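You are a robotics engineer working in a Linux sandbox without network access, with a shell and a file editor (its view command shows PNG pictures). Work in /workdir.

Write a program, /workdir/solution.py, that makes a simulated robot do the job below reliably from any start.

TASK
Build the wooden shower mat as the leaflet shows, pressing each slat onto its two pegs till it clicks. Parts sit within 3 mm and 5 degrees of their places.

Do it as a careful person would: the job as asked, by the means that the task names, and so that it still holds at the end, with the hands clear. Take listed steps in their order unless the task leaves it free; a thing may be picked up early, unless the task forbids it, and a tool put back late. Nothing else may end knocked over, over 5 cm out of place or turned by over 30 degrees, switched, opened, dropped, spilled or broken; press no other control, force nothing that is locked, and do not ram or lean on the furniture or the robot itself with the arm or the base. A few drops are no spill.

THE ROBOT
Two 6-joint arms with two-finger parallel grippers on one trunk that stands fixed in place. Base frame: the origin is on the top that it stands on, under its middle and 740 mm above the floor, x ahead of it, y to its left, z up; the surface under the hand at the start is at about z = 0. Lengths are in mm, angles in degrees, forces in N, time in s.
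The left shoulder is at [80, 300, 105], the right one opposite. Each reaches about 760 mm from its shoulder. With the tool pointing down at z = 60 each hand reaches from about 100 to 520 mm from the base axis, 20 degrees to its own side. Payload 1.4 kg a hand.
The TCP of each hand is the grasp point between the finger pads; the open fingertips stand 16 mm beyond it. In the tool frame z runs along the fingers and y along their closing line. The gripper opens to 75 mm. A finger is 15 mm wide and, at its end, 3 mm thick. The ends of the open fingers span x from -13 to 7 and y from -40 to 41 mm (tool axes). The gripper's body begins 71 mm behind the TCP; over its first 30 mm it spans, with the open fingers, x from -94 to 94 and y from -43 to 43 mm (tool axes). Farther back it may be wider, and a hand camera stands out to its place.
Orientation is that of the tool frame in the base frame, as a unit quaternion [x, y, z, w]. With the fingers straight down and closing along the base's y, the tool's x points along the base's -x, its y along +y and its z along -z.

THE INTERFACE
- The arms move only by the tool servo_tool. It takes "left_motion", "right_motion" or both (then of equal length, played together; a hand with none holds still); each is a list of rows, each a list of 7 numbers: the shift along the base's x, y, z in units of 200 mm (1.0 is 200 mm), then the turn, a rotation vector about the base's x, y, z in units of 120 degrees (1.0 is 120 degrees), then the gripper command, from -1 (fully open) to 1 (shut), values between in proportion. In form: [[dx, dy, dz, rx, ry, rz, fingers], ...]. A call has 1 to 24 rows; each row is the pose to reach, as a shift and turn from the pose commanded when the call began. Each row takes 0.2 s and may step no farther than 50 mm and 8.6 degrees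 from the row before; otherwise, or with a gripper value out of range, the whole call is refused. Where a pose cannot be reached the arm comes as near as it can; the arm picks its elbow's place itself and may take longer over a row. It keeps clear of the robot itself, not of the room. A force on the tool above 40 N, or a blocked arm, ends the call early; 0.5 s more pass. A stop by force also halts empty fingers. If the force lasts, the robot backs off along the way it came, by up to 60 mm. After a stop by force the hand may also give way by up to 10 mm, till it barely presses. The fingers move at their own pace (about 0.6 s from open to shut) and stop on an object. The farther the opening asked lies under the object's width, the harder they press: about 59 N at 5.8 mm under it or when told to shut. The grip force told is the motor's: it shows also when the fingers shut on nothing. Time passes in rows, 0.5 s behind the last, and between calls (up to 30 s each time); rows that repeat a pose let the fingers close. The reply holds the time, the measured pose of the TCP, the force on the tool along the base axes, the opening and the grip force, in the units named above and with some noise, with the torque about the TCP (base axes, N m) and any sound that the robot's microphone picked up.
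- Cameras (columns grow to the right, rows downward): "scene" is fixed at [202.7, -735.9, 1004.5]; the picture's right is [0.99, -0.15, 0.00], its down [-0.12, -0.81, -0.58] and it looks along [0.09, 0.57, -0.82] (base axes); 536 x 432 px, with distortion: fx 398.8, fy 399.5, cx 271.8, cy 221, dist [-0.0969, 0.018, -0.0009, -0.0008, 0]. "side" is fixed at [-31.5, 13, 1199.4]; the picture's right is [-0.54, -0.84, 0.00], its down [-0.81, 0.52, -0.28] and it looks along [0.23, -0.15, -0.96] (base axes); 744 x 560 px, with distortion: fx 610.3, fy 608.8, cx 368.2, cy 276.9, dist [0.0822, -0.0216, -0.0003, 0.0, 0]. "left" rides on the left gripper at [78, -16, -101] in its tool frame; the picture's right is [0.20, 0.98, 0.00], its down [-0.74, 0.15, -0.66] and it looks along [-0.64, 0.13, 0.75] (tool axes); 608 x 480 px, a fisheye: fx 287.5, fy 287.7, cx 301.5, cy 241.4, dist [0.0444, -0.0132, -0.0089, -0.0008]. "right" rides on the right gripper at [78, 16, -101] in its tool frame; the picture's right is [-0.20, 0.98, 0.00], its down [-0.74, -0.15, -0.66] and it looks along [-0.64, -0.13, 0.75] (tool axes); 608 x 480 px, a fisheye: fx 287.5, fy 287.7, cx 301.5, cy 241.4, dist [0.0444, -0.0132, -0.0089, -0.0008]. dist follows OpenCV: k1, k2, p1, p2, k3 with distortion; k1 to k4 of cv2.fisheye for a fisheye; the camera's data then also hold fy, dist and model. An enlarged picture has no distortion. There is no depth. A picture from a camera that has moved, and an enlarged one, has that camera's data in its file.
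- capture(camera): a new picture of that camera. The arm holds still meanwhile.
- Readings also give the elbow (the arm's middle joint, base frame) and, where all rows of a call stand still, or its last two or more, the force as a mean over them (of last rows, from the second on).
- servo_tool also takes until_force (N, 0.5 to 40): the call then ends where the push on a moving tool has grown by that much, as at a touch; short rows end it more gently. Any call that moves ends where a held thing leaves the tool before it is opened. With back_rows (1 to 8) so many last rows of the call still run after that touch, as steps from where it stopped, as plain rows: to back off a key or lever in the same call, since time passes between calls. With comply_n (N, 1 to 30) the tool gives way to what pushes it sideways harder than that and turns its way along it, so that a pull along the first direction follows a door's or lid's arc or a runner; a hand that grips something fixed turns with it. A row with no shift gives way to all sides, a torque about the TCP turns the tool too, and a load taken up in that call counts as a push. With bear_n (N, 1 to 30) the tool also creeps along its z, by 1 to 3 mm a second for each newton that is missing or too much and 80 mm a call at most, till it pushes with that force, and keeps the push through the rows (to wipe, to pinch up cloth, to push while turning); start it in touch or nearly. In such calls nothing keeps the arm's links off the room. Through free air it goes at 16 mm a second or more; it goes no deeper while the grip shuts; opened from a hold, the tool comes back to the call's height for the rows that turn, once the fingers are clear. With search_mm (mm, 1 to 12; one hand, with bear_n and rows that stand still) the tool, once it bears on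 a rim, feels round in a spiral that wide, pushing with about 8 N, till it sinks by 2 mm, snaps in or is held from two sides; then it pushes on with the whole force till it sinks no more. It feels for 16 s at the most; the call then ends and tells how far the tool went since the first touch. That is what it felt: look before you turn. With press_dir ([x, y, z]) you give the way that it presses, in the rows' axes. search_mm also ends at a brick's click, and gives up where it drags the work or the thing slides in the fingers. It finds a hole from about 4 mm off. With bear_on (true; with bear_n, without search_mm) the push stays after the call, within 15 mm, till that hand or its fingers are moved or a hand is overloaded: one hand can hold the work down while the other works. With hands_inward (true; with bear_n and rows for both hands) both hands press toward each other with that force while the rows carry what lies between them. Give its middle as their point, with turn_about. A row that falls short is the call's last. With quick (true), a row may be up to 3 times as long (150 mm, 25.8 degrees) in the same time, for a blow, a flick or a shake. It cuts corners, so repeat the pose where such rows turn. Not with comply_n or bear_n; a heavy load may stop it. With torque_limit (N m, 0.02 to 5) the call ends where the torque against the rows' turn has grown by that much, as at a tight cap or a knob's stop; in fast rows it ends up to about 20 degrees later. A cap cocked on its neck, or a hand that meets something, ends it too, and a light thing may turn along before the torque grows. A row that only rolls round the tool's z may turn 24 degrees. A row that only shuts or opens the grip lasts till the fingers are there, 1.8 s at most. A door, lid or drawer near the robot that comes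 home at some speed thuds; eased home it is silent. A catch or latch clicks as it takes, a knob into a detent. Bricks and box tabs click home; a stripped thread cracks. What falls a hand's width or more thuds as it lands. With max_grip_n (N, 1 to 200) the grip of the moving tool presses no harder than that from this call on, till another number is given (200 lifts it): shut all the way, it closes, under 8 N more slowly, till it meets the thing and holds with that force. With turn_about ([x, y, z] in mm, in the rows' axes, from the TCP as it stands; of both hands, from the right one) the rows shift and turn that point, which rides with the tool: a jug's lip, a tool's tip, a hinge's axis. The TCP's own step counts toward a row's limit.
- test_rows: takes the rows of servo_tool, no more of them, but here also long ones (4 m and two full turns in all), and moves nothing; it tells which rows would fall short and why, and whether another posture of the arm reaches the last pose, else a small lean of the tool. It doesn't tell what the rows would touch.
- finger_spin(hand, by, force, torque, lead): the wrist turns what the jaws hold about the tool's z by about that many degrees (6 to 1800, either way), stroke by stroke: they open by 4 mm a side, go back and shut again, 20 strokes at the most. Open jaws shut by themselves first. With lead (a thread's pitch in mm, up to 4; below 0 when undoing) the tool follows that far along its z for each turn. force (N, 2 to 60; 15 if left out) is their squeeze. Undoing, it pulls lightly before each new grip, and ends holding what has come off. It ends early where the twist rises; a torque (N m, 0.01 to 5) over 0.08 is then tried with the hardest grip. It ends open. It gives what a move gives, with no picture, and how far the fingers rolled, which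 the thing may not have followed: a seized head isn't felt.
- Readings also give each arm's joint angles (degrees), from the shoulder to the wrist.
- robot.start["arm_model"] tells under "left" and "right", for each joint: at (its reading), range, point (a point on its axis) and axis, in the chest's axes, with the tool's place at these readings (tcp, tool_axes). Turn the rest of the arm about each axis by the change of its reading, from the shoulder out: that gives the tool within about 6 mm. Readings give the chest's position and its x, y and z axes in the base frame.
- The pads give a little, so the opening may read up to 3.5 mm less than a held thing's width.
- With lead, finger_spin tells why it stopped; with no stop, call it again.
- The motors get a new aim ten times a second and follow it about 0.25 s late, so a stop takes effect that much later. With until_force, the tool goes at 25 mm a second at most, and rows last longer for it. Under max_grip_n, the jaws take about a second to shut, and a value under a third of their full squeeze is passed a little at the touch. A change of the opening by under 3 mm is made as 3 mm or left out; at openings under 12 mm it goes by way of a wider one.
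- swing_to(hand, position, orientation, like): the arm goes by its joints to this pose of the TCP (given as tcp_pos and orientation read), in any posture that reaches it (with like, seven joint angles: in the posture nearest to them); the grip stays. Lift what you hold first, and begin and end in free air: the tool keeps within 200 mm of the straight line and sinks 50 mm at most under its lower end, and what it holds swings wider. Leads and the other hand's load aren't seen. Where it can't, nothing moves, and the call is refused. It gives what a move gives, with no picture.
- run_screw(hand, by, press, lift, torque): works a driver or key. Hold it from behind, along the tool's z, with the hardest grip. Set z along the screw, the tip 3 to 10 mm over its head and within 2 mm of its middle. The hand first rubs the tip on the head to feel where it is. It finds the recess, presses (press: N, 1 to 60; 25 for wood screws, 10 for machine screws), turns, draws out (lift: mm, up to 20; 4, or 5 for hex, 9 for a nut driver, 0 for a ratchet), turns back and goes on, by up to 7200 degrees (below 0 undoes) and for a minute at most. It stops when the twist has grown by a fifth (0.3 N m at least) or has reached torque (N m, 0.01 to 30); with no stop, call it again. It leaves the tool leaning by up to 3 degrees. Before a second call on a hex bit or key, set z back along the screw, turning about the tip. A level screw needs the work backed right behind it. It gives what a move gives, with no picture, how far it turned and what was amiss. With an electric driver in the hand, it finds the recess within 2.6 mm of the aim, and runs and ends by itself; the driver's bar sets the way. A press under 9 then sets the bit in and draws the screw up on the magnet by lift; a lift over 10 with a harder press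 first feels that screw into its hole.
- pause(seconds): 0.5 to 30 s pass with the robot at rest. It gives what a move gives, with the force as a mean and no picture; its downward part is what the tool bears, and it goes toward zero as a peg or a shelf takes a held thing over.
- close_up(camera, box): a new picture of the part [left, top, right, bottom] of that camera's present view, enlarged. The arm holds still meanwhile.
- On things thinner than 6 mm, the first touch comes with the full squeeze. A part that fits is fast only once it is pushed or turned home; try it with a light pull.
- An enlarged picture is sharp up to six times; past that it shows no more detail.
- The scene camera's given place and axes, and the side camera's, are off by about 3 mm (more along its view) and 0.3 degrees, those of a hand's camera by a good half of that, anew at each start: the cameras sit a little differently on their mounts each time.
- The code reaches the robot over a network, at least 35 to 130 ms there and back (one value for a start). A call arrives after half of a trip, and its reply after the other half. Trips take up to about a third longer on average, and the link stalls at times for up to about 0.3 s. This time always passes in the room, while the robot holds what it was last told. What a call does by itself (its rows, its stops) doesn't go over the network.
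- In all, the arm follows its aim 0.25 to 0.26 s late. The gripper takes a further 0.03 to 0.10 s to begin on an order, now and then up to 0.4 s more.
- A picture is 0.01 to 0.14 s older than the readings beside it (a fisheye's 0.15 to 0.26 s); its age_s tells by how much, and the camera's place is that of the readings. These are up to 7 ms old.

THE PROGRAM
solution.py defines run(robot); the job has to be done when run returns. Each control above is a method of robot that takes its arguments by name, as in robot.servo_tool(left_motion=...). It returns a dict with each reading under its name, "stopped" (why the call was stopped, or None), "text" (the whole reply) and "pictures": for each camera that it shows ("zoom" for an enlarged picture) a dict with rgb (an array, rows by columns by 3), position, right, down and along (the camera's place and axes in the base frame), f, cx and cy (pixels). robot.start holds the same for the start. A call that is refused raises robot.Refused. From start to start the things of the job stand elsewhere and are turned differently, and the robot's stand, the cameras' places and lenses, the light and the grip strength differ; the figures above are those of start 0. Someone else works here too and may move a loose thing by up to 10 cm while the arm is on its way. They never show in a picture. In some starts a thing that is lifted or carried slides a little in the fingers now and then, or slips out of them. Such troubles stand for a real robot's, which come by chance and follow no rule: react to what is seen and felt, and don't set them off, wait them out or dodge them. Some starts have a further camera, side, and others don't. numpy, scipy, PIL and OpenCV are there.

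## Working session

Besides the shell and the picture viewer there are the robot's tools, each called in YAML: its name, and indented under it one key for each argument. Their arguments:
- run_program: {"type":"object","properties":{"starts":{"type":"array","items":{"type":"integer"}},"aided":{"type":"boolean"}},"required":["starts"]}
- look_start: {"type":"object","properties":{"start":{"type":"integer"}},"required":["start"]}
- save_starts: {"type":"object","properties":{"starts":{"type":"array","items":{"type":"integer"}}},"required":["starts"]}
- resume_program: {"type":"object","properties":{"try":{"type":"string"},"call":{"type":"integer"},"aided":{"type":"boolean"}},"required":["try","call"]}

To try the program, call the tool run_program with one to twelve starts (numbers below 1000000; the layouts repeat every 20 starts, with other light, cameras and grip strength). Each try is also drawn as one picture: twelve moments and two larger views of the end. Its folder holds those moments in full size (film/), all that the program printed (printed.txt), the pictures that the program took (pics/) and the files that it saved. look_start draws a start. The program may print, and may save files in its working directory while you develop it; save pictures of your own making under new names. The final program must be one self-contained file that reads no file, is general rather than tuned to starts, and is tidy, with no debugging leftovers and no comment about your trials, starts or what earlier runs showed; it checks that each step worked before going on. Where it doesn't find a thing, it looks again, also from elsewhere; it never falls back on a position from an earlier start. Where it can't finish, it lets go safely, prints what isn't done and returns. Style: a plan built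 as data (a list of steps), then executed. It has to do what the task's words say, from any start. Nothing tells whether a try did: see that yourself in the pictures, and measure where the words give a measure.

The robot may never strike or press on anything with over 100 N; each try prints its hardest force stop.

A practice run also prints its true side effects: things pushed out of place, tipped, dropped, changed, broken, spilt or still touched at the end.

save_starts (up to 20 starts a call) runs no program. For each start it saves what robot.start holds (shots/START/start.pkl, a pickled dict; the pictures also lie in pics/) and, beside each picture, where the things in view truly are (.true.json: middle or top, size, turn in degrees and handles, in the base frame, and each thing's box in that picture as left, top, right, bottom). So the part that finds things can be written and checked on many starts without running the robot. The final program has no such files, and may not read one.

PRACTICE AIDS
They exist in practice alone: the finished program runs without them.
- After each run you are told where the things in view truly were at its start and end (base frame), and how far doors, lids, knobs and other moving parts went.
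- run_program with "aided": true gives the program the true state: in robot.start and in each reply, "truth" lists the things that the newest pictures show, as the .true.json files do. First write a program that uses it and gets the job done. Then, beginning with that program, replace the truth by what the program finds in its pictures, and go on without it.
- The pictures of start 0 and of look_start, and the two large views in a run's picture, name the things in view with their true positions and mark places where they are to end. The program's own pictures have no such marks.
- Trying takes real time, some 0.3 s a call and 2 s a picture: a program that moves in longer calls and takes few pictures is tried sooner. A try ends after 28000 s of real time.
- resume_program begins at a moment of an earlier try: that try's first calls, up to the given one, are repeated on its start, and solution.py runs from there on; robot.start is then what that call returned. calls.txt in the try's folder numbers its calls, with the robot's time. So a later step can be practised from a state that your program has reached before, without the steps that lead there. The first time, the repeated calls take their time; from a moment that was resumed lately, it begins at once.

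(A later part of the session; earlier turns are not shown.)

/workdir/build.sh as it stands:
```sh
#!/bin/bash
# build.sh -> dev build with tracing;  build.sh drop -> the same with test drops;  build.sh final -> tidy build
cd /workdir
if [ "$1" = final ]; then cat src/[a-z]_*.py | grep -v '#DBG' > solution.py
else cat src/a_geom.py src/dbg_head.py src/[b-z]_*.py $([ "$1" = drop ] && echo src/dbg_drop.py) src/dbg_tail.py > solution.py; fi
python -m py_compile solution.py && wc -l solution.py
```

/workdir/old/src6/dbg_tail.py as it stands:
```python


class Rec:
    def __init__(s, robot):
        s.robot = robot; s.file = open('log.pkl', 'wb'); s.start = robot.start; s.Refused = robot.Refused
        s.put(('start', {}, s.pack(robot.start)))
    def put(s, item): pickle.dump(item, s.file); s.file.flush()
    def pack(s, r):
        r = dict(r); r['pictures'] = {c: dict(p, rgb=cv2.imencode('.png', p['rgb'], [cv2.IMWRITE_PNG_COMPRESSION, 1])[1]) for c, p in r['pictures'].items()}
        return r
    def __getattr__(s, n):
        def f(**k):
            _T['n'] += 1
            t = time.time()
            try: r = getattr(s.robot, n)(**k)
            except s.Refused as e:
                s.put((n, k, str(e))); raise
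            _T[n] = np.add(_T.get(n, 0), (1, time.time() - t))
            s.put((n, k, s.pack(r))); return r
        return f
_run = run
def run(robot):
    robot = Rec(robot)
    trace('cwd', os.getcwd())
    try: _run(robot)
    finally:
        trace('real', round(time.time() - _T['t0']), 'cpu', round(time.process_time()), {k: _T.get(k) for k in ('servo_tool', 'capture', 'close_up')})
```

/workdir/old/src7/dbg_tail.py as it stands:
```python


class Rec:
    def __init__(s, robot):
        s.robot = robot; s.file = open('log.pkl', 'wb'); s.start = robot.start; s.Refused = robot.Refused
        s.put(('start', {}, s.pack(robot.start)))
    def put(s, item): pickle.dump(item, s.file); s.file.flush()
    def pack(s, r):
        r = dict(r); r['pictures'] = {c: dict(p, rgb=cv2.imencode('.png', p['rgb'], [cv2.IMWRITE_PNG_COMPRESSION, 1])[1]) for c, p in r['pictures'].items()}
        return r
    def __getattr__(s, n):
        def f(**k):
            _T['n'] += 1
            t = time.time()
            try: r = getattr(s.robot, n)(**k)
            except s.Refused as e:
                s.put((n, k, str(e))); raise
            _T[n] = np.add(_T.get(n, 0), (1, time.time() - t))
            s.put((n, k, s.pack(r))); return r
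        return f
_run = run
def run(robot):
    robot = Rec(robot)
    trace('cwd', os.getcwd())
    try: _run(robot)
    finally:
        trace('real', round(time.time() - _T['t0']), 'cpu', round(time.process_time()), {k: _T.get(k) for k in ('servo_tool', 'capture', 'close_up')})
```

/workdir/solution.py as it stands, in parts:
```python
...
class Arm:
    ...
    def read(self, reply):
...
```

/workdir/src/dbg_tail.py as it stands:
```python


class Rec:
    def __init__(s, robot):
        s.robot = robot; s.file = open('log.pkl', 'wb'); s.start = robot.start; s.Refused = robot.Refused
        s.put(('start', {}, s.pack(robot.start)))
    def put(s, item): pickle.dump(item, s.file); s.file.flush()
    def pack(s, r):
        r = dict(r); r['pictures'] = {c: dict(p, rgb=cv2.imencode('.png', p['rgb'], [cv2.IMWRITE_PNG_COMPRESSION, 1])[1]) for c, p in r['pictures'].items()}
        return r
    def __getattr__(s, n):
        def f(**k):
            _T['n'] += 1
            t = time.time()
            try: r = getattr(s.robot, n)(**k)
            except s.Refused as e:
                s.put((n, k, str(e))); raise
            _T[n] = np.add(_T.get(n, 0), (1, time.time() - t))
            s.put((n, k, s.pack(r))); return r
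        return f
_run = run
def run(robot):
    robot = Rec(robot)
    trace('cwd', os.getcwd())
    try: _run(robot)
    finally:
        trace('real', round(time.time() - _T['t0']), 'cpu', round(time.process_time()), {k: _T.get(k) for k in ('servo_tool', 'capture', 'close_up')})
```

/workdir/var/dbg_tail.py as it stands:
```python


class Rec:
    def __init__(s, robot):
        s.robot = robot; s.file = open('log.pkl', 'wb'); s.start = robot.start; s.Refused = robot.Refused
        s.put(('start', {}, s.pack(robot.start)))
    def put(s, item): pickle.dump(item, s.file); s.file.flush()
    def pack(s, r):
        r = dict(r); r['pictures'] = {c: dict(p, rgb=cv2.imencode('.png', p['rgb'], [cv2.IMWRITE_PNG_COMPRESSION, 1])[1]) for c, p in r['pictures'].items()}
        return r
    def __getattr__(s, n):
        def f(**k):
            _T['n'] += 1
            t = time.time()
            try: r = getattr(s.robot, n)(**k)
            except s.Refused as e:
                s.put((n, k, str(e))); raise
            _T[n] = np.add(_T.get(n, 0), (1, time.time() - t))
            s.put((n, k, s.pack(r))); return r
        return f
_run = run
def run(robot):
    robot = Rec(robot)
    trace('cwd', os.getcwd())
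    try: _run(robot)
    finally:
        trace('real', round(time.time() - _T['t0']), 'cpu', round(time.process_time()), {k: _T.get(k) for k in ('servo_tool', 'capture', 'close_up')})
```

```bash
cd /workdir && cat src/c_arm.py src/d_bench.py
```

```text
# ---------------------------------------------------------------- an arm

PLAY = np.array([0.4, 1.4, 0.95, 1.1, 0.9, 0.85])            # degrees by which friction lets a joint trail
JERK = np.array([0.18, 0.25, 0.25, 0.25, 0.15, 0.18])        # degrees by which a moved joint misses, as it sticks and slips
SLACK = np.array([1.0, 1.0, 2.0, 1.3, 1.3, 0.7])             # errors of the tool that matter alike (mm, degrees)
STIFFNESS = np.array([1.4, 1.4, 1.4, 0.175, 0.175, 0.175])   # N m per degree of trailing
STAND_DOUBT, JOINT_DOUBT = np.array([8.0, 3.0, 2.0]), 1.5    # how far an arm's foot and its joints may be off
OPEN = 75.0
TRAVEL_HEIGHT = 62.0                                         # of the lowest point of hand and slat


def corners(low, high):
    return np.array(list(itertools.product(*zip(low, high))), float)


HAND_BODY = np.vstack([list(itertools.product((-94, 0, 94), (-43, 0, 43), (-115, -71))),
                       corners((-50, -62, -62), (10, 62, -62))])


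class Setback(Exception):
    """Something did not work out; the step can be tried again."""


class Arm:
    """One arm: what it was told, what it reads, and how far its readings are known to be off."""

    def __init__(self, robot, hand):
        self.robot, self.hand = robot, hand
        self.side = 1 if hand == "left" else -1
        self.chain = self.body = Chain(robot.start, hand)       # as the robot reckons it, and where it truly stands
        self.heard = ""
        self.read(robot.start)
        self.command, self.opening = self.tool, OPEN
        self.play, self.sag = PLAY, np.zeros(6)     # half the width of each joint's friction band, and its middle
        self.adrift = False     # after a stop the commanded pose is known only roughly
        self.lessons = []       # the joints' readings in some postures, and where the tool truly was
        self.errors = []        # how far the joints were from their readings in each of them
        self.error = np.zeros(6)
        self.middle = []        # where held slats were seen along the tool's y: the fingers' true middle
        self.held = None        # the held slat, with its pose in the tool's frame
        self.parked = False

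    def read(self, reply):
        self.heard += str(reply.get("heard", ""))
        self.force = norm(reply[self.hand + "_ft_force"])
        self.tool = pose(reply[self.hand + "_tcp_pos"],
                         Rotation.from_quat(reply[self.hand + "_orientation"]).as_matrix())
        self.gap = reply[self.hand + "_finger_gap"]
        self.angles = self.chain.solve(self.tool, np.array(reply[self.hand + "_joint angles"])[self.chain.used],
                                       margin=-5)[0]

    def learn(self, true_tool):
        """Note where the tool truly is, and explain all such lessons by the arm's stand and the joints' errors."""
        self.lessons = [lesson for lesson in self.lessons if norm(lesson[0] - self.angles) > 15]
        self.lessons.append((self.angles, true_tool))
        effects, misses = [], []
        for angles, tool in self.lessons:
            read, jacobian = self.chain.jacobian(angles)
            effects.append(np.hstack([np.eye(6, 3) * STAND_DOUBT, jacobian * JOINT_DOUBT]) * LEVERAGE[:, None])
            misses.append(difference(read, tool) * LEVERAGE)
        effects = np.vstack(effects)
        causes = np.linalg.solve(effects.T @ effects + 4 * np.eye(9), effects.T @ np.concatenate(misses))
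        self.body = self.chain.shifted(causes[:3] * STAND_DOUBT)
        self.errors = [self.body.solve(tool, angles, margin=-20)[0] - angles for angles, tool in self.lessons]
        self.error = self.errors[-1]

    def expected_error(self, angles):
        if not self.lessons:
            return np.zeros(6)
        places = np.array([place for place, _ in self.lessons])
        weights = 1 / (0.5 + np.linalg.norm((places - angles) / (60, 15, 25, 25, 30, 90), axis=1)) ** 3
        return weights @ np.array(self.errors) / weights.sum()

    def true_tool(self):
        return self.body.forward(self.angles + self.error)

    def posture_for(self, target):
        """The readings at which the tool is expected to be at a distant target, and their miss."""
        angles = self.body.facing(target)
        for _ in range(2):
            angles, miss = self.body.solve(target, angles, self.expected_error(angles), 2.0)
        return angles, miss

    def outline(self):
        """The outermost points of the hand and of what it holds, in the tool's frame."""
        points = [HAND_BODY, corners((-4, -self.opening / 2 - 3, 16), (4, self.opening / 2 + 3, 16))]
        if self.held is not None:
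            points.append(apply(self.held.pose, corners(-SLAT / 2, SLAT / 2)))
        return np.vstack(points)

    def boxes(self):
        """Boxes round the arm, for what it hides from a fixed camera."""
        tool, points, _ = self.body.joints(self.angles + self.error)
        boxes = [box(tool @ pose((0, 0, -130)), (190, 100, 130), "other"),
                 box(tool @ pose((-15, 0, -25)), (60, 110, 80), "other")]
        for start, end in zip(np.vstack([points[0] * (1, 1, 0), points[1:5]]), points[1:]):
            lie = Rotation.align_vectors([end - start], [(1, 0, 0)])[0].as_matrix()
            boxes.append(box(pose((start + end) / 2, lie), (norm(end - start) + 60, 70, 70), "other"))
        return boxes

    def play_rows(self, poses):
        """One call with these poses as its rows; gives why it was stopped and the row that fell short, if any."""
        rows = [(difference(self.command, one) / (200, 200, 200, 120, 120, 120)).tolist()
                + [1 - 2 * self.opening / OPEN] for one in poses]
        reply = self.robot.servo_tool(**{self.hand + "_motion": rows})
        self.read(reply)
        trace('  send', self.hand, len(poses), 'cmd-q', self.chain.solve(poses[-1], self.angles, margin=-5)[0] - self.angles, 'F', reply[self.hand + '_ft_force'], 'gap', self.gap, reply['stopped'] or '', extra(reply))  #DBG
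        short = re.search(r"out of reach\D*(\d+)", reply["text"])
        short = min(int(short[1]), len(poses)) if short else 0
        self.command = self.tool if reply["stopped"] else poses[short - 1]
        self.adrift = self.adrift or bool(reply["stopped"] or short)
        return reply["stopped"], short

    def send(self, poses):
        """Play these poses; where the arm falls short of one, it draws back a little the way it came."""
        way = [self.command] + poses
        for first in range(0, len(poses), 24):
            stopped, short = self.play_rows(poses[first:first + 24])
            if stopped:
                raise Setback(stopped)
            if short:
                self.play_rows(way[:first + short][:-4:-1])
                raise Setback("the arm fell short")
            if self.held and not self.holding():
                raise Setback("the slat slipped out")

    @property
    def clicked(self):
        return "snap" in self.heard or "click" in self.heard

    def holding(self):
        return abs(self.gap - SLAT[1]) < 4.5

    def drive(self, legs, rest=1):
        """Command the joints along legs of (angles, mm a row at most), then rest for so many rows."""
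        poses, start = [], self.commanded()
        for end, pace in legs:
            end = np.clip(end, self.chain.limits[:, 0] + 0.3, self.chain.limits[:, 1] - 0.3)
            dense = [self.chain.forward(angles) for angles in np.linspace(start, end, 9)]
            steps = np.array([difference(a, b) for a, b in zip(dense, dense[1:])]) * 8
            count = int(max(np.linalg.norm(steps[:, :3], axis=1).max() / pace,
                            np.linalg.norm(steps[:, 3:], axis=1).max() / 6.5)) + 1
            poses += [self.chain.forward(angles) for angles in np.linspace(start, end, count + 1)[1:]]
            start = end
        self.send(poses + poses[-1:] * rest)

    def feel(self):
        """Rock all joints to and fro in free air: they trail alike both ways, which shows what is commanded."""
        middle, trails = self.commanded(), []
        for sense in (1, -1):
            self.drive([(middle + sense * (1.2 + 2 * PLAY) * (1, 1, -1, 1, 1, 1), 10.0)])
            trails.append(self.commanded() - self.angles)
        trace('  felt', np.mean(trails, axis=0) - self.sag)  #DBG
        self.command = self.chain.forward(self.commanded() - np.mean(trails, axis=0) + self.sag)
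        self.adrift = False

    def follow(self, way, pace):
        """Lead the joints through these angles, commanding each ahead by what its friction takes."""
        angles, lead, legs = self.angles, np.zeros(6), []
        for goal in way:
            lead = np.where(np.abs(goal - angles) > 0.05, np.sign(goal - angles) * self.play, lead)
            if not legs:
                legs.append((angles + self.sag + 0.8 * lead, 40.0))
            legs.append((goal + self.sag + lead, pace))
            angles = goal
        self.drive(legs)

    def step_toward(self, target):
        """The change of angles that gets nearest to a target, leaving still the joints whose jerk would spoil it."""
        jacobian = self.body.jacobian(self.angles + self.error)[1] / SLACK[:, None]
        miss = jacobian @ (self.body.solve(target, self.angles, self.error, 1.0)[0] - self.angles)
        choices = []
        for moving in itertools.product((0, 1), repeat=6):
            step = np.linalg.lstsq(jacobian * moving, miss, rcond=None)[0] * moving
            choices.append((norm(jacobian @ step - miss) ** 2 + norm(jacobian * JERK * moving) ** 2, step))
        return min(choices, key=lambda choice: choice[0])[1]

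    def glide(self, target, pace=4.0, tries=1):
        """A short straight move of the true tool in free air, corrected by the readings."""
        for _ in range(tries):
            step = self.step_toward(target)
            if not step.any():
                break
            goal = self.angles + step
            self.follow([goal], pace)
            short = (goal - self.angles) * (step != 0) * (not self.adrift)
            self.sag = np.clip(self.sag + 0.35 * short, -0.6 * PLAY, 0.6 * PLAY)
            self.play = np.clip(self.play + 0.25 * short * np.sign(step), 0.6 * PLAY, 1.7 * PLAY)
            trace('    step', step, 'short', short, 'miss', difference(target, self.true_tool()), 'sag', self.sag, 'play', self.play)  #DBG

    def travel(self, goal, overshoot):
        """Go to a posture at travel height, drawing back by what overshoot(points) asks on the way."""
        way, outline = [], self.outline()
        count = int(np.abs((goal - self.angles) / (4, 4, 5, 5, 5, 6)).max()) + 1
        for angles in np.linspace(self.angles, goal, count + 1):
            error = self.expected_error(angles) if way else self.error
            tool = self.body.forward(angles + error)
            points = apply(tool, outline)
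            shift = np.array([-overshoot(points) if way else 0, 0, max(TRAVEL_HEIGHT - points[:, 2].min(), 0)])
            way.append(self.body.solve(pose(shift) @ tool, angles, error, 2.0)[0])
        self.parked = False
        try:
            self.follow(way, 38.0)
        finally:
            self.error = self.expected_error(self.angles)

    def commanded(self):
        return self.chain.solve(self.command, self.angles, margin=-5)[0]

    def levers(self, angles):
        """How far each joint lifts the tool (m per radian)."""
        return np.degrees(self.body.jacobian(angles + self.error)[1][2]) / 1000

    def dip(self, depth, force=0.0):
        """The turn of the shoulder alone that lowers the tool this far, and then presses with this force."""
        lever = self.levers(self.angles)[1]
        return -(np.degrees(depth / 1000 / lever) + force * lever / STIFFNESS[1]) * np.eye(6)[1]

    def bear(self, angles, force, pace=6.0):
        """Command the joints so far beyond these angles that the tool presses straight down with this force."""
        self.drive([(angles + self.sag - force * self.levers(angles) / STIFFNESS, pace)])

    def grip(self, opening):
        """Set the fingers' opening, with the joints at ease where they are."""
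        self.opening = opening
        self.drive([(self.angles + self.sag, 40.0)], 4)

    def view(self):
        reply = self.robot.capture(camera=self.hand)
        self.heard += str(reply.get("heard", ""))
        view = View(reply["pictures"][self.hand], self.tool, self.gap)
        view.correct(self.true_tool())
        return view


# ---------------------------------------------------------------- what lies where

KIT = grid_model() + stop_model() + board_model() + peg_model() + leaflet_model()


class Slat:
    """A loose slat as it was last seen; evidence tells how well."""

    def __init__(self, colour, frame, evidence):
        self.colour, self.pose, self.evidence = colour, frame, evidence

    def boxes(self):
        return moved(self.pose, slat_model(self.colour))


class Bench:
    """The grid on its board, the slats that are home on it, and the loose ones."""

    def __init__(self):
        self.grid = None
        self.seated = []        # (pose in the grid's frame, colour)
        self.loose = []

    def seated_boxes(self):
        return [one for seat, colour in self.seated for one in moved(seat, slat_model(colour))]

    def kit(self):
        return KIT + self.seated_boxes()

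    def things(self, without=None):
        """All that is known to be there, in the base frame."""
        return moved(self.grid, self.kit()) + self.loose_boxes(without)

    def loose_boxes(self, without=None):
        return [one for slat in self.loose if slat is not without for one in slat.boxes()]

    def find_grid(self, view, hidden):
        """The grid's level pose as a fixed camera sees it, or None."""
        for yaw in sorted(range(-44, 45, 4), key=abs):
            for guess in grid_shifts(view, self.kit(), flat_pose(350, 0, 0, yaw), hidden, 180, 2):
                fit = Fit([view], self.kit(), guess, (10, 10, 0.01, 0.01, 0.01, 3), hidden, reaches=(8, 4, 3))
                if fit.share > 0.55 and fit.count > 150:
                    return fit.pose
        return None

    def register(self, views, guess, hidden):
        """Put the pictures of one fixed camera where the grid shows that they were taken from."""
        fit = Fit(views, self.kit(), guess, (10, 10, 10, 0.6, 0.6, 1), hidden, reaches=(6, 3))
        for view in views:
            view.camera = self.grid @ inverse(fit.pose) @ view.camera

    def missing(self):
        """How many slats of each colour are neither home nor known to lie anywhere."""
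        colours = [colour for _, colour in self.seated] + [slat.colour for slat in self.loose]
        return collections.Counter(dict.fromkeys(WOODS, 4)) - collections.Counter(colours)

    def examine(self, views, mark, hidden):
        """The slat that best explains the views near a place, or None."""
        kit = moved(self.grid, self.kit())
        beside = [one for slat in self.loose if not in_line(mark, slat.pose) for one in slat.boxes()]
        others, best = kit + beside + hidden, None
        for _ in range(2):
            for rank, guess in enumerate(resting_poses(mark, [kit, kit + beside])):
                colour = slat_colour(views, guess, others)
                if colour not in WOODS:
                    continue
                fit = fit_slat(views, colour, guess, (8, 8, 1.5, 1.5 + tilt_of(guess) / 4, 1.5, 6), others, (10, 5, 3))
                evidence = fit.score * (0.9 if rank else 1)
                if (fit.share > 0.55 and evidence > (best.evidence if best else 55)
                        and slat_colour(views, fit.pose, others) == colour):
                    best = Slat(colour, fit.pose, evidence)
            if best is None or norm(difference(mark, best.pose)[[0, 1, 5]]) < 2:
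                break
            mark = best.pose
        return best

    def note(self, views, marks, hidden, found, covered):
        """List the slats at these ranked marks, but for those marks that are covered by one found."""
        for _, mark in sorted(marks, key=lambda ranked: ranked[0]):
            slat = None if any(covered(mark, other.pose) for other in found) else self.examine(views, mark, hidden)
            rivals = [other for other in self.loose if slat and clashing(slat.pose, other.pose)]
            if slat and not any(other in found and other.evidence > slat.evidence for other in rivals):
                self.loose = [other for other in self.loose if other not in rivals] + [slat]
                found.append(slat)

    def search_on_top(self, views, centre, half_x, half_y, hidden):
        """Look round a place for missing slats, which may lie on others or on the grid."""
        for colour in self.missing():
            known, marks = self.things() + hidden, []
            for view, height in itertools.product(views, (32, 48)):
                plane = pose((*centre[:2], height), self.grid[:3, :3])
                marks += enumerate(slat_marks(view, plane, half_x, half_y, 2, known, colour))
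            self.note(views, marks, hidden, [slat for slat in self.loose if slat.colour == colour], in_line)
            self.report('on top ' + colour)  #DBG

    def search(self, views, centre, half_x, half_y, hidden, hints=()):
        """Bring the list of loose slats up to date with what some views show round a place, and at hinted poses."""
        plane, marks, found = pose((*centre[:2], 24), self.grid[:3, :3]), [(np.inf, hint) for hint in hints], []
        for view in views:
            view.tint = tint_of(view, self.grid)
            marks += enumerate(slat_marks(view, plane, half_x, half_y, 9,
                                          hidden + moved(self.grid, leaflet_model() + self.seated_boxes())))
        self.note(views, marks, hidden, found, overlapping)
        for slat in list(self.loose):
            if slat not in found and np.all(np.abs(apply(inverse(plane), slat.pose[:3, 3])[:2]) < (half_x, half_y)):
                others = self.things(slat) + hidden
                if slat_colour(views, slat.pose, others) not in (None, slat.colour):
                    trace('  gone', slat.colour, slat.pose[:3, 3])  #DBG
                    self.loose.remove(slat)
        self.report('loose')  #DBG
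#DBG
    def report(self, tag):  #DBG
        trace('  ' + tag, ' | '.join(f'{s.colour[0]} {s.pose[0, 3]:.0f},{s.pose[1, 3]:.0f},{s.pose[2, 3]:.0f} y{yaw_of(s.pose) % 180:.0f} t{tilt_of(s.pose):.0f} e{s.evidence:.0f}' for s in sorted(self.loose, key=lambda s: (s.colour, s.pose[1, 3]))))  #DBG

    def overshoot(self, points):
        """How far points reach into the room of the leaflet."""
        if self.grid is None:
            return 0.0
        x, y, z = apply(inverse(self.grid), points).T
        return max(np.minimum(x - BOARD_HALF[0] - 0.6 * z, 2 * (LEAFLET_HALF + 15 - np.abs(y))).max(), 0)
```

```bash
cd /workdir && cat src/e_plan.py && sed -n 1,200p src/f_work.py
```

```text
# ---------------------------------------------------------------- choosing arm, slat and grasp

HALF_TURN = flat_pose(0, 0, 0, 180)
GRIPS = [(along, pitch) for along in (0, -13, 13, -26, 26) for pitch in (8, 0, 15, -8, 22, -15, 29, -23)]
END_GRIPS = [(along, pitch) for along in (-42, 42, -56, 56) for pitch in (8, 29, -23)]      # only to move a slat by
FINGER_SIDES = np.array([(x, thickness, z) for z, thickness, xs in (
    (16, 3.0, (-4, 4)), (11, 3.9, (-9, 0, 5)), (6, 4.7, (-14, -4, 6)), (-7, 7.0, (-28, -10, 8))) for x in xs])


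def grasp_pose(along, pitch, roll=0.0, depth=10.0):
    """The tool in a slat's frame, its fingertips at this place along the slat and this deep under its top."""
    return (pose((along, 0, SLAT[2] / 2 - depth), turn((roll, 0, 0)) @ pointing_down(0, pitch))
            @ pose((0, 0, -16)))


def grip_cost(along, pitch):
    """A slat is pressed home best from straight above its middle, where the camera also sees both its ends."""
    return (along / 20) ** 2 + 3 * (along > 20) + ((pitch - 6) / 16) ** 2


def strain(arm, tool, bench):
    """How awkward it is for an arm to work at this pose of the tool; infinite if it can't."""
    foot = arm.body.points[0, :2]
    outward = np.r_[tool[:2, 3] - foot, 0]
    if norm(outward) > 660:
        return np.inf
    hand = apply(tool, HAND_BODY)
    from_foot = min(np.linalg.norm(hand[:, :2] - foot, axis=1).min(), norm(outward) - 66)
    if from_foot < 76 or hand[:, 2].min() < 42 or norm(tool[:2, 3] - foot * (1, -1)) < 260:
        return np.inf
    angles, miss = arm.posture_for(pose(outward / norm(outward) * 5 + (0, 0, 14)) @ tool)
    if miss > 0.5:
        return np.inf
    room = np.abs(arm.chain.limits - angles[:, None]).min(1) / (5, 5, 14, 6, 5, 5)
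    return 10 * np.exp(-room).sum() + 15 * np.exp((80 - from_foot) / 10) + bench.overshoot(hand) / 3


class Grasp:
    """A way for an arm to take a slat: tool is the hand's pose in the slat's frame."""

    def __init__(self, arm, slat, grip, tool, opening, cost):
        self.arm, self.slat, self.grip, self.tool, self.opening, self.cost = arm, slat, grip, tool, opening, cost

    def target(self, height):
        """The tool's pose this high above the grasp, with the fingers' true middle over the slat's."""
        return raised(self.slat.pose @ self.tool @ pose((0, -np.median(self.arm.middle or [0]), 0)), height)


def rolls(arm, frame):
    """Leans about a slat's axis to try: none, back toward upright if it lies aslant, outward if it lies far off."""
    lean, outward = np.degrees(np.arcsin(frame[2, 1])), frame[:2, 3] - arm.body.points[0, :2]
    upright = [-10 * np.sign(lean)] if abs(lean) > 14 else []
    reaching = [roll * np.sign(outward @ frame[:2, 1]) for roll in (10, 15)] if norm(outward) > 450 else []
    return [0] + upright + reaching


def fingering(frame, grip, roll, obstacles):
    """The cost, the opening and the depth with which the fingers best get round a slat."""
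    choices = []
    for depth, opening in itertools.product((10, 8), (58, 52, 47)):
        sides = FINGER_SIDES + (0, opening / 2, 0)
        points = apply(frame @ grasp_pose(*grip, roll, depth), np.vstack([sides, sides * (1, -1, 1)]))
        room, slack = distance_to(obstacles, points), (opening - SLAT[1]) / 2 - abs(roll) / 8
        cost = 8 * np.exp(-min(room, 6) / 2) + 8 * np.exp(-slack / 2) + (10 - depth) / 2
        choices.append((cost if room > -1 else np.inf, opening, depth))
    return min(choices)


def grasps(arm, slat, bench):
    """The best grasp of a slat for each grip, where the arm reaches it and the fingers have room."""
    if norm(slat.pose[:2, 3] - arm.body.points[0, :2]) > 680:
        return []
    obstacles, best = near(bench.things(slat), slat.pose, 90), {}
    for flip in (np.eye(4), HALF_TURN):
        for roll, grip in itertools.product(rolls(arm, slat.pose @ flip), GRIPS + END_GRIPS):
            cost, least = grip_cost(*grip) + (roll / 6) ** 2, best[grip].cost if grip in best else np.inf
            if cost < least:
                cost += strain(arm, slat.pose @ flip @ grasp_pose(*grip, roll), bench)
            if cost < least:
                cramp, opening, depth = fingering(slat.pose @ flip, grip, roll, obstacles)
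                if cost + cramp < least:
                    best[grip] = Grasp(arm, slat, grip, flip @ grasp_pose(*grip, roll, depth), opening, cost + cramp)
    return list(best.values())


def placing(arm, place, held, bench):
    """The strain of putting a held slat at a place, and that place, turned end for end if that is easier."""
    return min(((strain(arm, end @ inverse(held), bench), end) for end in (place, place @ HALF_TURN)),
               key=lambda choice: choice[0])


def squared(held, middle):
    """A slat's pose in the tool's frame once the closing fingers have turned it square to themselves."""
    across = np.array([0, np.sign(held[1, 1]), 0])
    along = np.cross(across, held[:3, 2]) / norm(np.cross(across, held[:3, 2]))
    return pose((held[0, 3], middle, held[2, 3]), np.array([along, across, np.cross(along, across)]).T)


def finger_middle(held):
    """Where a held slat's axis passes the fingertips, along the tool's y."""
    return held[1, 3] - held[1, 0] * held[0, 3] / held[0, 0]


# ---------------------------------------------------------------- the work

Step = collections.namedtuple("Step", "colour quarter across")
HOVER = 48.0
CLOSE_UPS = {"middle": ((110, -280, 20), (560, 280, 20)), "left": ((130, 50, 20), (600, 620, 20)),
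             "right": ((130, -620, 20), (600, -50, 20))}
SEARCH_AREAS = [("left", (0, 330, 0), 230, 190), ("right", (0, -330, 0), 230, 190), ("middle", (-30, 0, 0), 200, 150)]
PECKS = [(0, 0), (0, 0), (1.8, 0), (-1.8, 0), (0, 1.8), (0, -1.8)]     # where the holes are tried, from their place
PRESSES = (12, 16, 20, 24, 28, 32, 35, 38, 41, 44, 47)                  # N, of which friction takes a part
SLIDES = [(0, 0, 0), (0, 5, 0), (0, 0, 10), (0, 0, -10), (10, 0, 0), (-10, 0, 0)]     # of a held slat: x, z and pitch
OUTLOOKS = [(240, 230, 130, -5), (230, 430, 130, 15), (380, 400, 110, 15), (380, 200, 110, -15), (230, 60, 130, -45)]


class Job:
    """Both arms at the bench, and the things they do there."""

    def __init__(self, robot):
        self.robot, self.bench = robot, Bench()
        self.arms = [Arm(robot, "left"), Arm(robot, "right")]
        self.cameras = {name: View(picture) for name, picture in robot.start["pictures"].items()
                        if name in ("scene", "side")}
        self.seat_strain = functools.cache(
            lambda arm, step, grip: placing(arm, self.place(step), inverse(grasp_pose(*grip)), self.bench)[0])

    def place(self, step):
        return self.bench.grid @ seat_pose(step.quarter, step.across)

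    # ------------------------------------------------------------ getting about

    def park(self, arm):
        if not arm.parked:
            rest = pose((110, arm.side * 520, 140), pointing_down(arm.side * 75))
            arm.travel(arm.posture_for(rest)[0], self.bench.overshoot)
            arm.grip(arm.opening)
            arm.parked = True

    def go(self, arm, tool):
        for other in self.arms:
            if other is not arm:
                self.park(other)
        arm.travel(arm.posture_for(tool)[0], self.bench.overshoot)

    # ------------------------------------------------------------ looking

    def close_up(self, camera, low, high):
        whole = self.cameras[camera]
        pixels = whole.project(corners(low, high))
        frame = np.clip(np.r_[pixels.min(0), pixels.max(0)].round(), 0, np.tile(whole.rgb.shape[1::-1], 2))
        return View(self.robot.close_up(camera=camera, box=frame.astype(int).tolist())["pictures"]["zoom"])

    def survey(self):
        """Find the grid and the loose slats with the fixed cameras."""
        bench, hidden = self.bench, [one for arm in self.arms for one in arm.boxes()]
        sightings = []
        for camera in self.cameras:
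            views = {part: self.close_up(camera, *span) for part, span in CLOSE_UPS.items()}
            grid = bench.find_grid(views["middle"], hidden)
            trace('grid by', camera, None if grid is None else (grid[:3, 3], yaw_of(grid)))  #DBG
            if grid is not None:
                sightings.append((views, grid, views["middle"].camera[2, 2] ** 6))
        if not sightings:
            raise Setback("the grid was not seen")
        if bench.grid is None:
            bench.grid = flat_pose(*np.average([(*grid[:3, 3], yaw_of(grid)) for _, grid, _ in sightings], axis=0,
                                               weights=[weight for _, _, weight in sightings]))
        for views, grid, _ in sightings:
            bench.register(list(views.values()), grid, hidden)
        for search in (bench.search, bench.search_on_top):
            for part, centre, half_x, half_y in SEARCH_AREAS:
                search([views[part] for views, _, _ in sightings], apply(bench.grid, centre), half_x, half_y, hidden)

    def look(self, arm, doubt=4.0, unsure=()):
        """A picture from a hand, and whether the things that it shows told where the hand truly is.

        doubt: how far off the hand may be (mm). unsure: boxes that may hide things, but tell nothing.
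        """
        bench, view = self.bench, arm.view()
        things = moved(inverse(bench.grid), bench.loose_boxes() + list(unsure))
        models = [bench.kit() + things, bench.kit() + [(frame, half + 3, OTHER) for frame, half, _ in things]]
        carried = [box(view.tool @ arm.held.pose, SLAT + (8, 3, 3), "other")] if arm.held else []

        def fit(model, guess, doubt):
            reaches = [reach for reach in (24, 16, 10, 6, 3) if reach < 3 * doubt]
            return Fit([view], model, guess, (doubt,) * 3 + (doubt / 3,) * 3, carried, reaches, pivot=view.tool[:3, 3])

        best = fit(models[0], bench.grid, doubt)
        if best.share < 0.82:
            # The hand may be farther off than was thought, or the loose slats may lie otherwise.
            guesses = [pose(shift) @ bench.grid for shift in np.vstack([np.zeros(3), 10 * np.eye(3), -10 * np.eye(3)])]
            if norm(view.tool[:2, 3] - bench.grid[:2, 3]) < 220:
                guesses += grid_shifts(view, models[0], bench.grid, carried, 50, 4)
            for other in (fit(model, guess, 10) for model in models for guess in guesses):
                best = other if other.score > 1.1 * best.score else best
        placed = best.share > 0.55 and best.count > 80
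        trace('  look', arm.hand, PICTURE(), best.count, round(best.share, 2), difference(view.tool, bench.grid @ inverse(best.pose) @ view.tool), 'spread', best.spread, '' if placed else 'NOT PLACED'); show(view, best)  #DBG
        if placed:
            view.correct(bench.grid @ inverse(best.pose) @ view.tool)
        view.tint = tint_of(view, bench.grid)
        return view, placed

    def sight(self, arm, doubt=4.0, unsure=()):
        """Look from a hand that touches nothing, and learn from it how far its readings are off."""
        view, placed = self.look(arm, doubt, unsure)
        if placed:
            arm.learn(view.tool)
        return view, placed

    def acquaint(self, arm):
        """Learn an arm's errors over the grid, whose pattern tells them best."""
        for x, y in ((-50, 100), (-80, 60), (-30, 140)):
            self.go(arm, self.bench.grid @ pose((x, arm.side * y, 115), pointing_down(-arm.side * 35, 5)))
            if arm.adrift:
                arm.feel()
            if self.sight(arm, 12)[1]:
                return
        raise Setback(f"the {arm.hand} hand's camera did not find the grid")

    def look_round(self, arm, doubted=None):
        """Search the hand's surroundings for loose slats; one that is doubted has to be found anew."""
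        view, placed = self.sight(arm, 10)
        self.bench.loose = [slat for slat in self.bench.loose if slat is not doubted]
        if placed:
            area = [view], apply(view.tool, (-30, 0, 0)), 180, 180, []
            self.bench.search(*area, hints=[doubted.pose] if doubted else [])
            self.bench.search_on_top(*area)

    def lacking(self, steps):
        wanted = collections.Counter(step.colour for step in steps)
        return wanted - collections.Counter(slat.colour for slat in self.bench.loose)

    def seek(self, steps):
        """Look from more and more places until there is a loose slat for each of these steps."""
        for arm in self.arms:
            if self.lacking(steps) and not arm.parked:
                self.park(arm)
                self.survey()
        for x, y, z, yaw in OUTLOOKS:
            for arm in self.arms:
                if self.lacking(steps):
                    self.go(arm, pose((x, arm.side * y, z), pointing_down(arm.side * yaw)))
                    self.look_round(arm)

    # ------------------------------------------------------------ choosing

    def cost(self, grasp, step, failures):
        """Of taking a slat this way to a seat; a grip that doesn't suit the seat can be changed on the way."""
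        strain = self.seat_strain(grasp.arm, step, grasp.grip) if grasp.grip in GRIPS else np.inf
        if strain == np.inf:
            strain = 60 + min(self.seat_strain(grasp.arm, step, grip) for grip in GRIPS)
        crosses_over = grasp.arm is not self.arms[step.quarter // 2]
        return grasp.cost + strain + 4 * crosses_over + 8 * failures[grasp.arm, grasp.grip]

    def choose(self, steps, failures):
        """The grasp for the first of these steps that leaves good ones for the rest.

        A slat that lies on the grid or on other slats is taken first.
        """
        slats = [slat for slat in self.bench.loose if slat.colour == steps[0].colour]
        costs, best = np.full((len(steps), len(slats)), 1e3), {}
        costs[0] = 1e5
        for (column, slat), arm in itertools.product(enumerate(slats), self.arms):
            x, y, z = apply(inverse(self.bench.grid), slat.pose[:3, 3])
            in_the_way = max(abs(x), abs(y)) < 165 or z > 26
            for grasp, (row, step) in itertools.product(grasps(arm, slat, self.bench), enumerate(steps)):
                cost = self.cost(grasp, step, failures) - 200 * (in_the_way and row == 0) - (row == 0)
                cost += 200 / slat.evidence
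                if cost < costs[row, column]:
                    costs[row, column], best[row, column] = cost, grasp
        for row, column in zip(*linear_sum_assignment(costs)):
            if row == 0 and (row, column) in best:
                return best[row, column]
        raise Setback(f"no {steps[0].colour} slat is within reach")

    # ------------------------------------------------------------ taking a slat

    def find_again(self, grasp, step, failures):
        """Look down on the chosen slat, and choose the grasp anew for how it is seen to lie."""
        arm, before = grasp.arm, grasp.slat
        self.look_round(arm, before)
        choices = [choice for slat in self.bench.loose if slat.colour == step.colour and in_line(slat.pose, before.pose)
                   for choice in grasps(arm, slat, self.bench)]
        if not choices:
            raise Setback("the slat is not where it was seen")
        return min(choices, key=lambda choice: self.cost(choice, step, failures)
                   + norm(difference(arm.true_tool(), choice.target(HOVER))) / 30)

    def track(self, arm, slat):
        """Measure hand and slat in one picture."""
        view, _ = self.sight(arm)
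        others = self.bench.things(slat)
        fit = fit_slat([view], slat.colour, slat.pose, (4, 4, 2, 2, 2, 3), others, (10, 5, 3))
        trace('  track', fit.count, round(fit.share, 2), difference(slat.pose, fit.pose), 'spread', fit.spread); show(view, fit, 's')  #DBG
        if fit.share < 0.55 or fit.count < 40:
            raise Setback("the slat was lost from sight")
        slat.pose = fit.pose

    def fetch(self, grasp, step, failures):
        """Steer the fingers round a slat by the hand's camera, grip it and lift it."""
```

```bash
cd /workdir && sed -n 200,470p src/f_work.py; sed -n 205,250p src/b_vision.py
```

```text
        """Steer the fingers round a slat by the hand's camera, grip it and lift it."""
        arm, earlier = grasp.arm, failures.copy()
        failures[arm, grasp.grip] += 1
        self.go(arm, grasp.target(HOVER))
        grasp = self.find_again(grasp, step, earlier)
        failures[arm, grasp.grip] = earlier[arm, grasp.grip] + 1
        trace('grasp', arm.hand, grasp.grip, grasp.opening, round(grasp.cost, 1), grasp.slat.pose[:3, 3], 'middle', np.round(arm.middle, 1))  #DBG
        arm.grip(grasp.opening)
        if norm(difference(arm.true_tool(), grasp.target(HOVER))) > 30:
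            self.go(arm, grasp.target(HOVER))
            self.track(arm, grasp.slat)
        sideways = min((grasp.opening - SLAT[1]) / 5 + 0.5, 3.0)
        for height, limits in ((20, (5, sideways, 5, 4, 4, 2)), (0, (6, 3.5, 2.8, 4, 4, 3))):
            for _ in range(5):
                arm.glide(grasp.target(height), tries=3)
                self.track(arm, grasp.slat)
                miss = difference(*(inverse(grasp.slat.pose) @ tool for tool in (grasp.target(height), arm.true_tool())))
                trace('at', height, miss)  #DBG
                if np.all(np.abs(miss) < limits):
                    break
            else:
                raise Setback("the fingers did not get round the slat")
        tool = arm.true_tool()
        arm.grip(0)
        self.bench.loose.remove(grasp.slat)
        if not arm.holding():
            raise Setback("the fingers did not close on the slat")
        arm.held = Slat(step.colour, squared(inverse(tool) @ grasp.slat.pose, np.median(arm.middle or [0])), 100)
        arm.glide(raised(tool, 25), 6.0)
        self.measure(arm, self.sight(arm)[0])
        arm.middle.append(finger_middle(arm.held.pose))

    # ------------------------------------------------------------ putting it in place

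    def measure(self, arm, view):
        """Find how the held slat sits in the fingers, where it may have slid; give its pose."""
        held = arm.held

        def fit(guess, doubt, reaches):
            return Fit([view], slat_model(held.colour), view.tool @ guess, doubt, (), reaches, spacing=2.0, kind=Rim)

        best = still = fit(held.pose, (1, 1, 1.5, 1, 2, 1), (3, 3))
        if still.share < 0.88:
            slid = max((fit(pose((x, 0, z), turn((0, pitch, 0))) @ held.pose, (5, 2, 4, 5, 6, 1), (reach, 4, 3))
                        for x, z, pitch in SLIDES for reach in (6, 14)), key=lambda one: one.score)
            best = slid if slid.score > 1.3 * still.score + 3 else still
        trace('  held', best.count, round(best.share, 2), difference(held.pose, inverse(view.tool) @ best.pose), 'still', round(still.share, 2)); show(view, best, 'h')  #DBG
        if best.share < 0.4 or best.count < 35:
            raise Setback("the held slat was not made out")
        if best.share > 0.55:
            held.pose = inverse(view.tool) @ best.pose
        return view.tool @ held.pose

    def steer(self, arm, goal, limits, tries, slant=(0, 0)):
        """Bring the held slat to a pose by the hand's camera, and give its miss.

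        slant: the line, in mm sideways for each mm up, along which a miss in height does no harm.
        """
        for _ in range(tries):
            arm.glide(goal @ inverse(arm.held.pose), 3.5, tries=4)
            view, placed = self.sight(arm)
            miss = difference(goal, self.measure(arm, view))
            miss[:2] -= miss[2] * np.array(slant)
            trace('steer', round(goal[2, 3] - HOME_HEIGHT), miss)  #DBG
            if placed and np.all(np.abs([norm(miss[:2]), miss[2], norm(miss[3:5]), miss[5]]) < limits):
                break
        return miss

    def carry(self, arm, place):
        """Carry the held slat over a place; give that place, turned the way the slat is to go in."""
        for _ in range(2):
            strain, end = placing(arm, place, arm.held.pose, self.bench)
            if strain == np.inf:
                raise Setback("the slat needs another grip")
            above = raised(end @ inverse(arm.held.pose), HOVER)
            if norm(difference(arm.true_tool(), above)) < 40:
                break
            self.go(arm, above)
            self.measure(arm, self.sight(arm, 10)[0])
        return end

    def height_on_pegs(self, arm, place):
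        """How far the higher of the held slat's two holes is above home."""
        view, _ = self.look(arm)
        seen = inverse(place) @ self.measure(arm, view)
        trace('on pegs', difference(np.eye(4), seen), arm.heard)  #DBG
        return seen[2, 3] + PEG_OFFSET * abs(seen[2, 0])

    def lower(self, arm, aim):
        """Lower the held slat onto the pegs by the shoulder alone, which keeps its line; give the posture before."""
        touching = raised(aim, ON_PEGS)
        arc = arm.body.forward(arm.angles + arm.error - arm.dip(5)) @ inverse(arm.true_tool())
        rise = difference(touching, arc @ touching)
        miss = self.steer(arm, arc @ touching, (1.2, 3.0, 2.5, 0.8), 4, rise[:2] / rise[2])
        above = arm.angles
        arm.follow([above + arm.dip(ON_PEGS + rise[2] + miss[2] - 1, 4)], 3.0)
        return above

    def thread(self, arm, place):
        """Set the held slat's holes on the pegs with a light push; give the joints' angles for home."""
        arm.glide(raised(place, 24) @ inverse(arm.held.pose), 5.0, tries=2)
        for shift in PECKS:
            above = self.lower(arm, place @ pose((*shift, 0)))
            height = self.height_on_pegs(arm, place)
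            home = arm.body.solve(place @ inverse(arm.held.pose), arm.angles, arm.error, 1.0)[0]
            if 5.5 < height < 8 and not arm.clicked:
                arm.bear(home, 10)
                height = self.height_on_pegs(arm, place)
            if height < 5.5 or arm.clicked:
                return home
            arm.follow([above], 5.0)
        raise Setback("the slat did not go onto its pegs")

    def press(self, arm, home):
        """Press harder and harder until the slat clicks, then ease off."""
        for force in PRESSES:
            if arm.clicked or arm.force > 35:
                break
            arm.bear(home, force)
        trace('pressed', force, round(arm.force), arm.heard)  #DBG
        arm.bear(home, 0, 12.0)
        if not arm.clicked:
            raise Setback("the slat did not click")

    def let_go(self, arm, place):
        """Open the fingers a little and lift them straight off a slat that lies at this place."""
        tool, arm.held = place @ inverse(arm.held.pose), None
        arm.grip(SLAT[1] + 6)
        arm.glide(raised(tool, 15), 5.0)
        arm.glide(raised(tool, HOVER), 12.0)

    def inspect(self, arm, colour, place):
        """The slat that the hand sees at the place where it was let go, or None."""
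        view, _ = self.sight(arm, unsure=[box(place, SLAT + 4, "other")])
        others = self.bench.things()
        fit = fit_slat([view], colour, place, (3, 3, 3, 2, 2, 2), others, (8, 4, 3))
        trace('inspect', fit.count, round(fit.share, 2), difference(place, fit.pose), slat_colour([view], place, others)); show(view, fit, 'i')  #DBG
        if fit.share > 0.5 and fit.count > 30:
            return Slat(colour, fit.pose, fit.score)
        return Slat(colour, place, 30) if slat_colour([view], place, others) == colour else None

    def seat(self, arm, step):
        """Carry the held slat to its seat, press it home, let go and see that it stays there."""
        if abs(apply(inverse(arm.held.pose), (0, 0, 16))[0]) > PEG_OFFSET - 9:
            raise Setback("the slat is held too near its end")
        place = self.carry(arm, self.place(step))
        arm.heard = ""
        # Once it has clicked the slat is fast, and must not be pulled at whatever else goes wrong.
        try:
            self.press(arm, self.thread(arm, place))
        except Setback:
            if not arm.clicked:
                raise
        try:
            self.let_go(arm, place)
            stayed = self.inspect(arm, step.colour, place) is not None
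        except Setback:
            stayed = True
        if not stayed:
            raise Setback("the slat did not stay on its pegs")
        self.bench.seated.append((seat_pose(step.quarter, step.across), step.colour))

    def free_place(self, arm):
        """A clear place on the board where the arm can lay down what it holds and take it up again."""
        choices = []
        for x, y, yaw in itertools.product((-80, -40, 0, 40, 80), (205, 250, 300, 350), range(0, 180, 30)):
            place = self.bench.grid @ flat_pose(x, arm.side * y, BOARD_TOP + SLAT[2] / 2, yaw)
            rim = apply(place, list(itertools.product(np.linspace(-70, 70, 8), (-20, 0, 20), (-3,))))
            room = distance_to(moved(self.bench.grid, stop_model() + grid_model()) + self.bench.loose_boxes(), rim)
            if room > 8:
                choices.append((20 * np.exp(-room / 10) + norm(place[:2, 3] - arm.tool[:2, 3]) / 100, place))
        holds = (arm.held.pose, inverse(grasp_pose(*GRIPS[0])))
        choices = [(cost + sum(placing(arm, place, hold, self.bench)[0] for hold in holds), place)
                   for cost, place in sorted(choices, key=lambda choice: choice[0])[:30]]
        if not choices:
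            raise Setback("the board has no free place")
        return min(choices, key=lambda choice: choice[0])[1]

    def set_down(self, arm):
        colour = arm.held.colour
        place = self.carry(arm, self.free_place(arm))
        self.steer(arm, raised(place, 15), (5, 4, 4, 4), 2)
        arm.glide(raised(place, -1) @ inverse(arm.held.pose))
        self.let_go(arm, place)
        self.bench.loose.append(self.inspect(arm, colour, place) or Slat(colour, place, 30))

    # ------------------------------------------------------------ a whole step

    def recover(self):
        """After a setback, bring the hands back to empty and clear, and see where things now lie."""
        for arm in self.arms:
            if not arm.parked:
                if not (arm.held and arm.holding()):
                    arm.held = None
                    arm.grip(arm.opening or max(arm.gap + 6, 50))
                arm.glide(raised(arm.true_tool(), max(90 - arm.true_tool()[2, 3], 0)), 8.0)
                if arm.lessons and not arm.held:
                    self.look_round(arm)
                if arm.lessons and arm.adrift:
                    self.acquaint(arm)
                if arm.held:
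                    self.set_down(arm)

    def get_ready(self):
        """Find out afresh where everything is."""
        for arm in self.arms:
            self.park(arm)
        self.bench.loose = []
        self.survey()
        for arm in self.arms:
            self.acquaint(arm)

    def perform(self, steps, failures):
        """Do the first of these steps, which are all that are left of one colour."""
        self.seek(steps)
        grasp = self.choose(steps, failures)
        self.fetch(grasp, steps[0], failures)
        self.seat(grasp.arm, steps[0])

    def attempt(self, steps):
        """Try the first of these steps until it is done or the tries are used up; tell whether it is done."""
        failures = collections.Counter()
        for number in range(10):
            try:
                if number:
                    self.recover()
                if number % 3 == 2 or not all(arm.lessons for arm in self.arms):
                    self.get_ready()
                self.perform(steps, failures)
                return True
            except (Setback, self.robot.Refused) as setback:
                trace('SETBACK', setback)  #DBG
                print(f"{describe(steps[0])}: {setback}")
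        return False

    def finish(self):
        """Lay down anything that is held, and take the hands away."""
        for action, arm in itertools.product((self.set_down, self.park), self.arms):
            for _ in range(2):
                try:
                    if action == self.park or (arm.held and arm.holding()):
                        action(arm)
                except (Setback, self.robot.Refused) as setback:
                    print(f"clearing the {arm.hand} hand: {setback}")


def describe(step):
    return f"{step.colour} slat, {('far left', 'near left', 'near right', 'far right')[step.quarter]}"


# The leaflet's steps: in each quarter of the grid, from its middle outward, a cream, an orange and a brown slat.
PLAN = [Step("cream", 0, 26), Step("cream", 1, 26), Step("cream", 2, 26), Step("cream", 3, 26),
        Step("orange", 3, 76), Step("orange", 2, 76), Step("orange", 1, 76), Step("orange", 0, 76),
        Step("brown", 0, 126), Step("brown", 1, 126), Step("brown", 2, 126), Step("brown", 3, 126)]


def run(robot):
    job, left = Job(robot), list(PLAN)
    while left and job.attempt([step for step in left if step.colour == left[0].colour]):
        trace('DONE', left[0])  #DBG
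        left.pop(0)
    job.finish()
    print("Not done: " + "; ".join(map(describe, left)) if left else "All twelve slats clicked home.")
    """The heights of the allowed local maxima in each row of a score (0 elsewhere), and their exact offsets."""
    left, middle, right = score[:, :-2], score[:, 1:-1], score[:, 2:]
    peak = (middle > left) & (middle >= right) & allowed[:, 1:-1] & (left != 0) & (right != 0)
    return peak * middle, offsets[1:-1] + 0.25 * (left - right) / np.minimum(left - 2 * middle + right, -1e-9)


def strongest(strength, place):
    best = np.argsort(-strength, axis=1)[:, :3]
    return np.where(np.take_along_axis(strength, best, 1) > 0, np.take_along_axis(place, best, 1), 1e3)


class Edges:
    """The visible edges of a body in one view, and where the picture has them."""

    def __init__(self, view, body, others, spacing, reach):
        self.view = view
        eye, boxes = view.camera[:3, 3], body + others
        points, directions, owners = outline(body, eye, spacing)
        keep = view.shows(view.project(points))
        points, directions, owners = points[keep], directions[keep], owners[keep]
        across = np.cross(directions, points - eye)
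        across /= np.linalg.norm(across, axis=1, keepdims=True)
        pixels = view.project(points)
        tangents = view.project(points + 0.1 * directions) - pixels
        normals = tangents[:, ::-1] * (1, -1) / np.linalg.norm(tangents, axis=1, keepdims=True)
        scale = ((view.project(points + 0.1 * across) - pixels) * normals).sum(1) * 10

        # What lies to either side of each point, near and a little farther off.
        targets = points + across / scale[:, None] * np.array([-2.5, -0.3, 0.3, 2.5])[:, None, None]
        first, depth = (part.reshape(4, -1) for part in cast(eye, targets.reshape(-1, 3), boxes))
        seen = materials_of(boxes)[first]
        tops = np.array([np.r_[frame[:3, 2], frame[:3, 2] @ frame[:3, 3] + half[2]] for frame, half, _ in boxes])
        spots = eye + (targets - eye) * np.minimum(depth, 1e3)[..., None]
        flank = (seen < len(WOODS)) & ((tops[first, :3] * spots).sum(2) < tops[first, 3] - 0.5)
        own = first == owners
        crease = own.all(0) & (flank[0] != flank[3])
        in_front = depth[1:3].min(0) > 1 - 12 / np.linalg.norm(points - eye, axis=1)
        keep = (crease | self.borders(seen, own, flank)) & in_front
        self.points, self.normals, self.pixels, self.crease = points[keep], normals[keep], pixels[keep], crease[keep]
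        self.found = self.search(seen[:, keep], own[:, keep], flank[:, keep], reach) if keep.any() else np.zeros((0, 3))

    @staticmethod
    def borders(seen, own, flank):
        """Which points lie between two plain surfaces that look unlike."""
        plain = ~(np.isin(seen, (MATERIALS.index("peg"), OTHER)) | flank & ~own)[1:3].any(0)
        return plain & (seen[0] == seen[1]) & (seen[2] == seen[3]) & (seen[1] != seen[2]) & own[1:3].any(0)
```

```bash
cd /workdir && cp -r src old/src8 2>/dev/null; ./build.sh final && awk 'length > 120 {print FILENAME": "FNR": "length": "$0}' solution.py; grep -n "trace\|show(\|PICTURE\|extra(" solution.py; cat > unused.py <<'EOF'
import ast, re, sys, collections
src = open('solution.py').read()
tree = ast.parse(src)
names = collections.Counter()
for n in ast.walk(tree):
    if isinstance(n, ast.Name) and isinstance(n.ctx, ast.Load): names[n.id] += 1
    if isinstance(n, ast.Attribute) and isinstance(n.ctx, ast.Load): names[n.attr] += 1
for n in ast.walk(tree):
    if isinstance(n, (ast.FunctionDef, ast.ClassDef)) and not names[n.name] and not n.name.startswith('__'): print('unused def', n.name)
    if isinstance(n, ast.Name) and isinstance(n.ctx, ast.Store) and not names[n.id] and n.id != '_': print('unused name', n.id, n.lineno)
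    if isinstance(n, ast.Attribute) and isinstance(n.ctx, ast.Store) and not names[n.attr]: print('unused attr', n.attr, n.lineno)
    if isinstance(n, (ast.Import, ast.ImportFrom)):
        for a in n.names:
            if not names[a.asname or a.name]: print('unused import', a.name)
for f in ast.walk(tree):
    if isinstance(f, ast.FunctionDef):
        loads = {n.id for n in ast.walk(f) if isinstance(n, ast.Name) and isinstance(n.ctx, ast.Load)}
        for n in ast.walk(f):
            if isinstance(n, ast.Name) and isinstance(n.ctx, ast.Store) and n.id not in loads and n.id != '_': print('unused local', f.name, n.id, n.lineno)
        for a in f.args.args:
            if a.arg not in loads and a.arg != 'self': print('unused arg', f.name, a.arg)
EOF
python unused.py
```

```text
1562 solution.py
solution.py: 667: 124: JERK = np.array([0.18, 0.25, 0.25, 0.25, 0.15, 0.18])        # degrees by which a moved joint misses, as it sticks and slips
solution.py: 1324: 121:                 miss = difference(*(inverse(grasp.slat.pose) @ tool for tool in (grasp.target(height), arm.true_tool())))
unused def run
unused arg search own
unused arg borders seen
unused arg borders flank
unused arg search seen
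```

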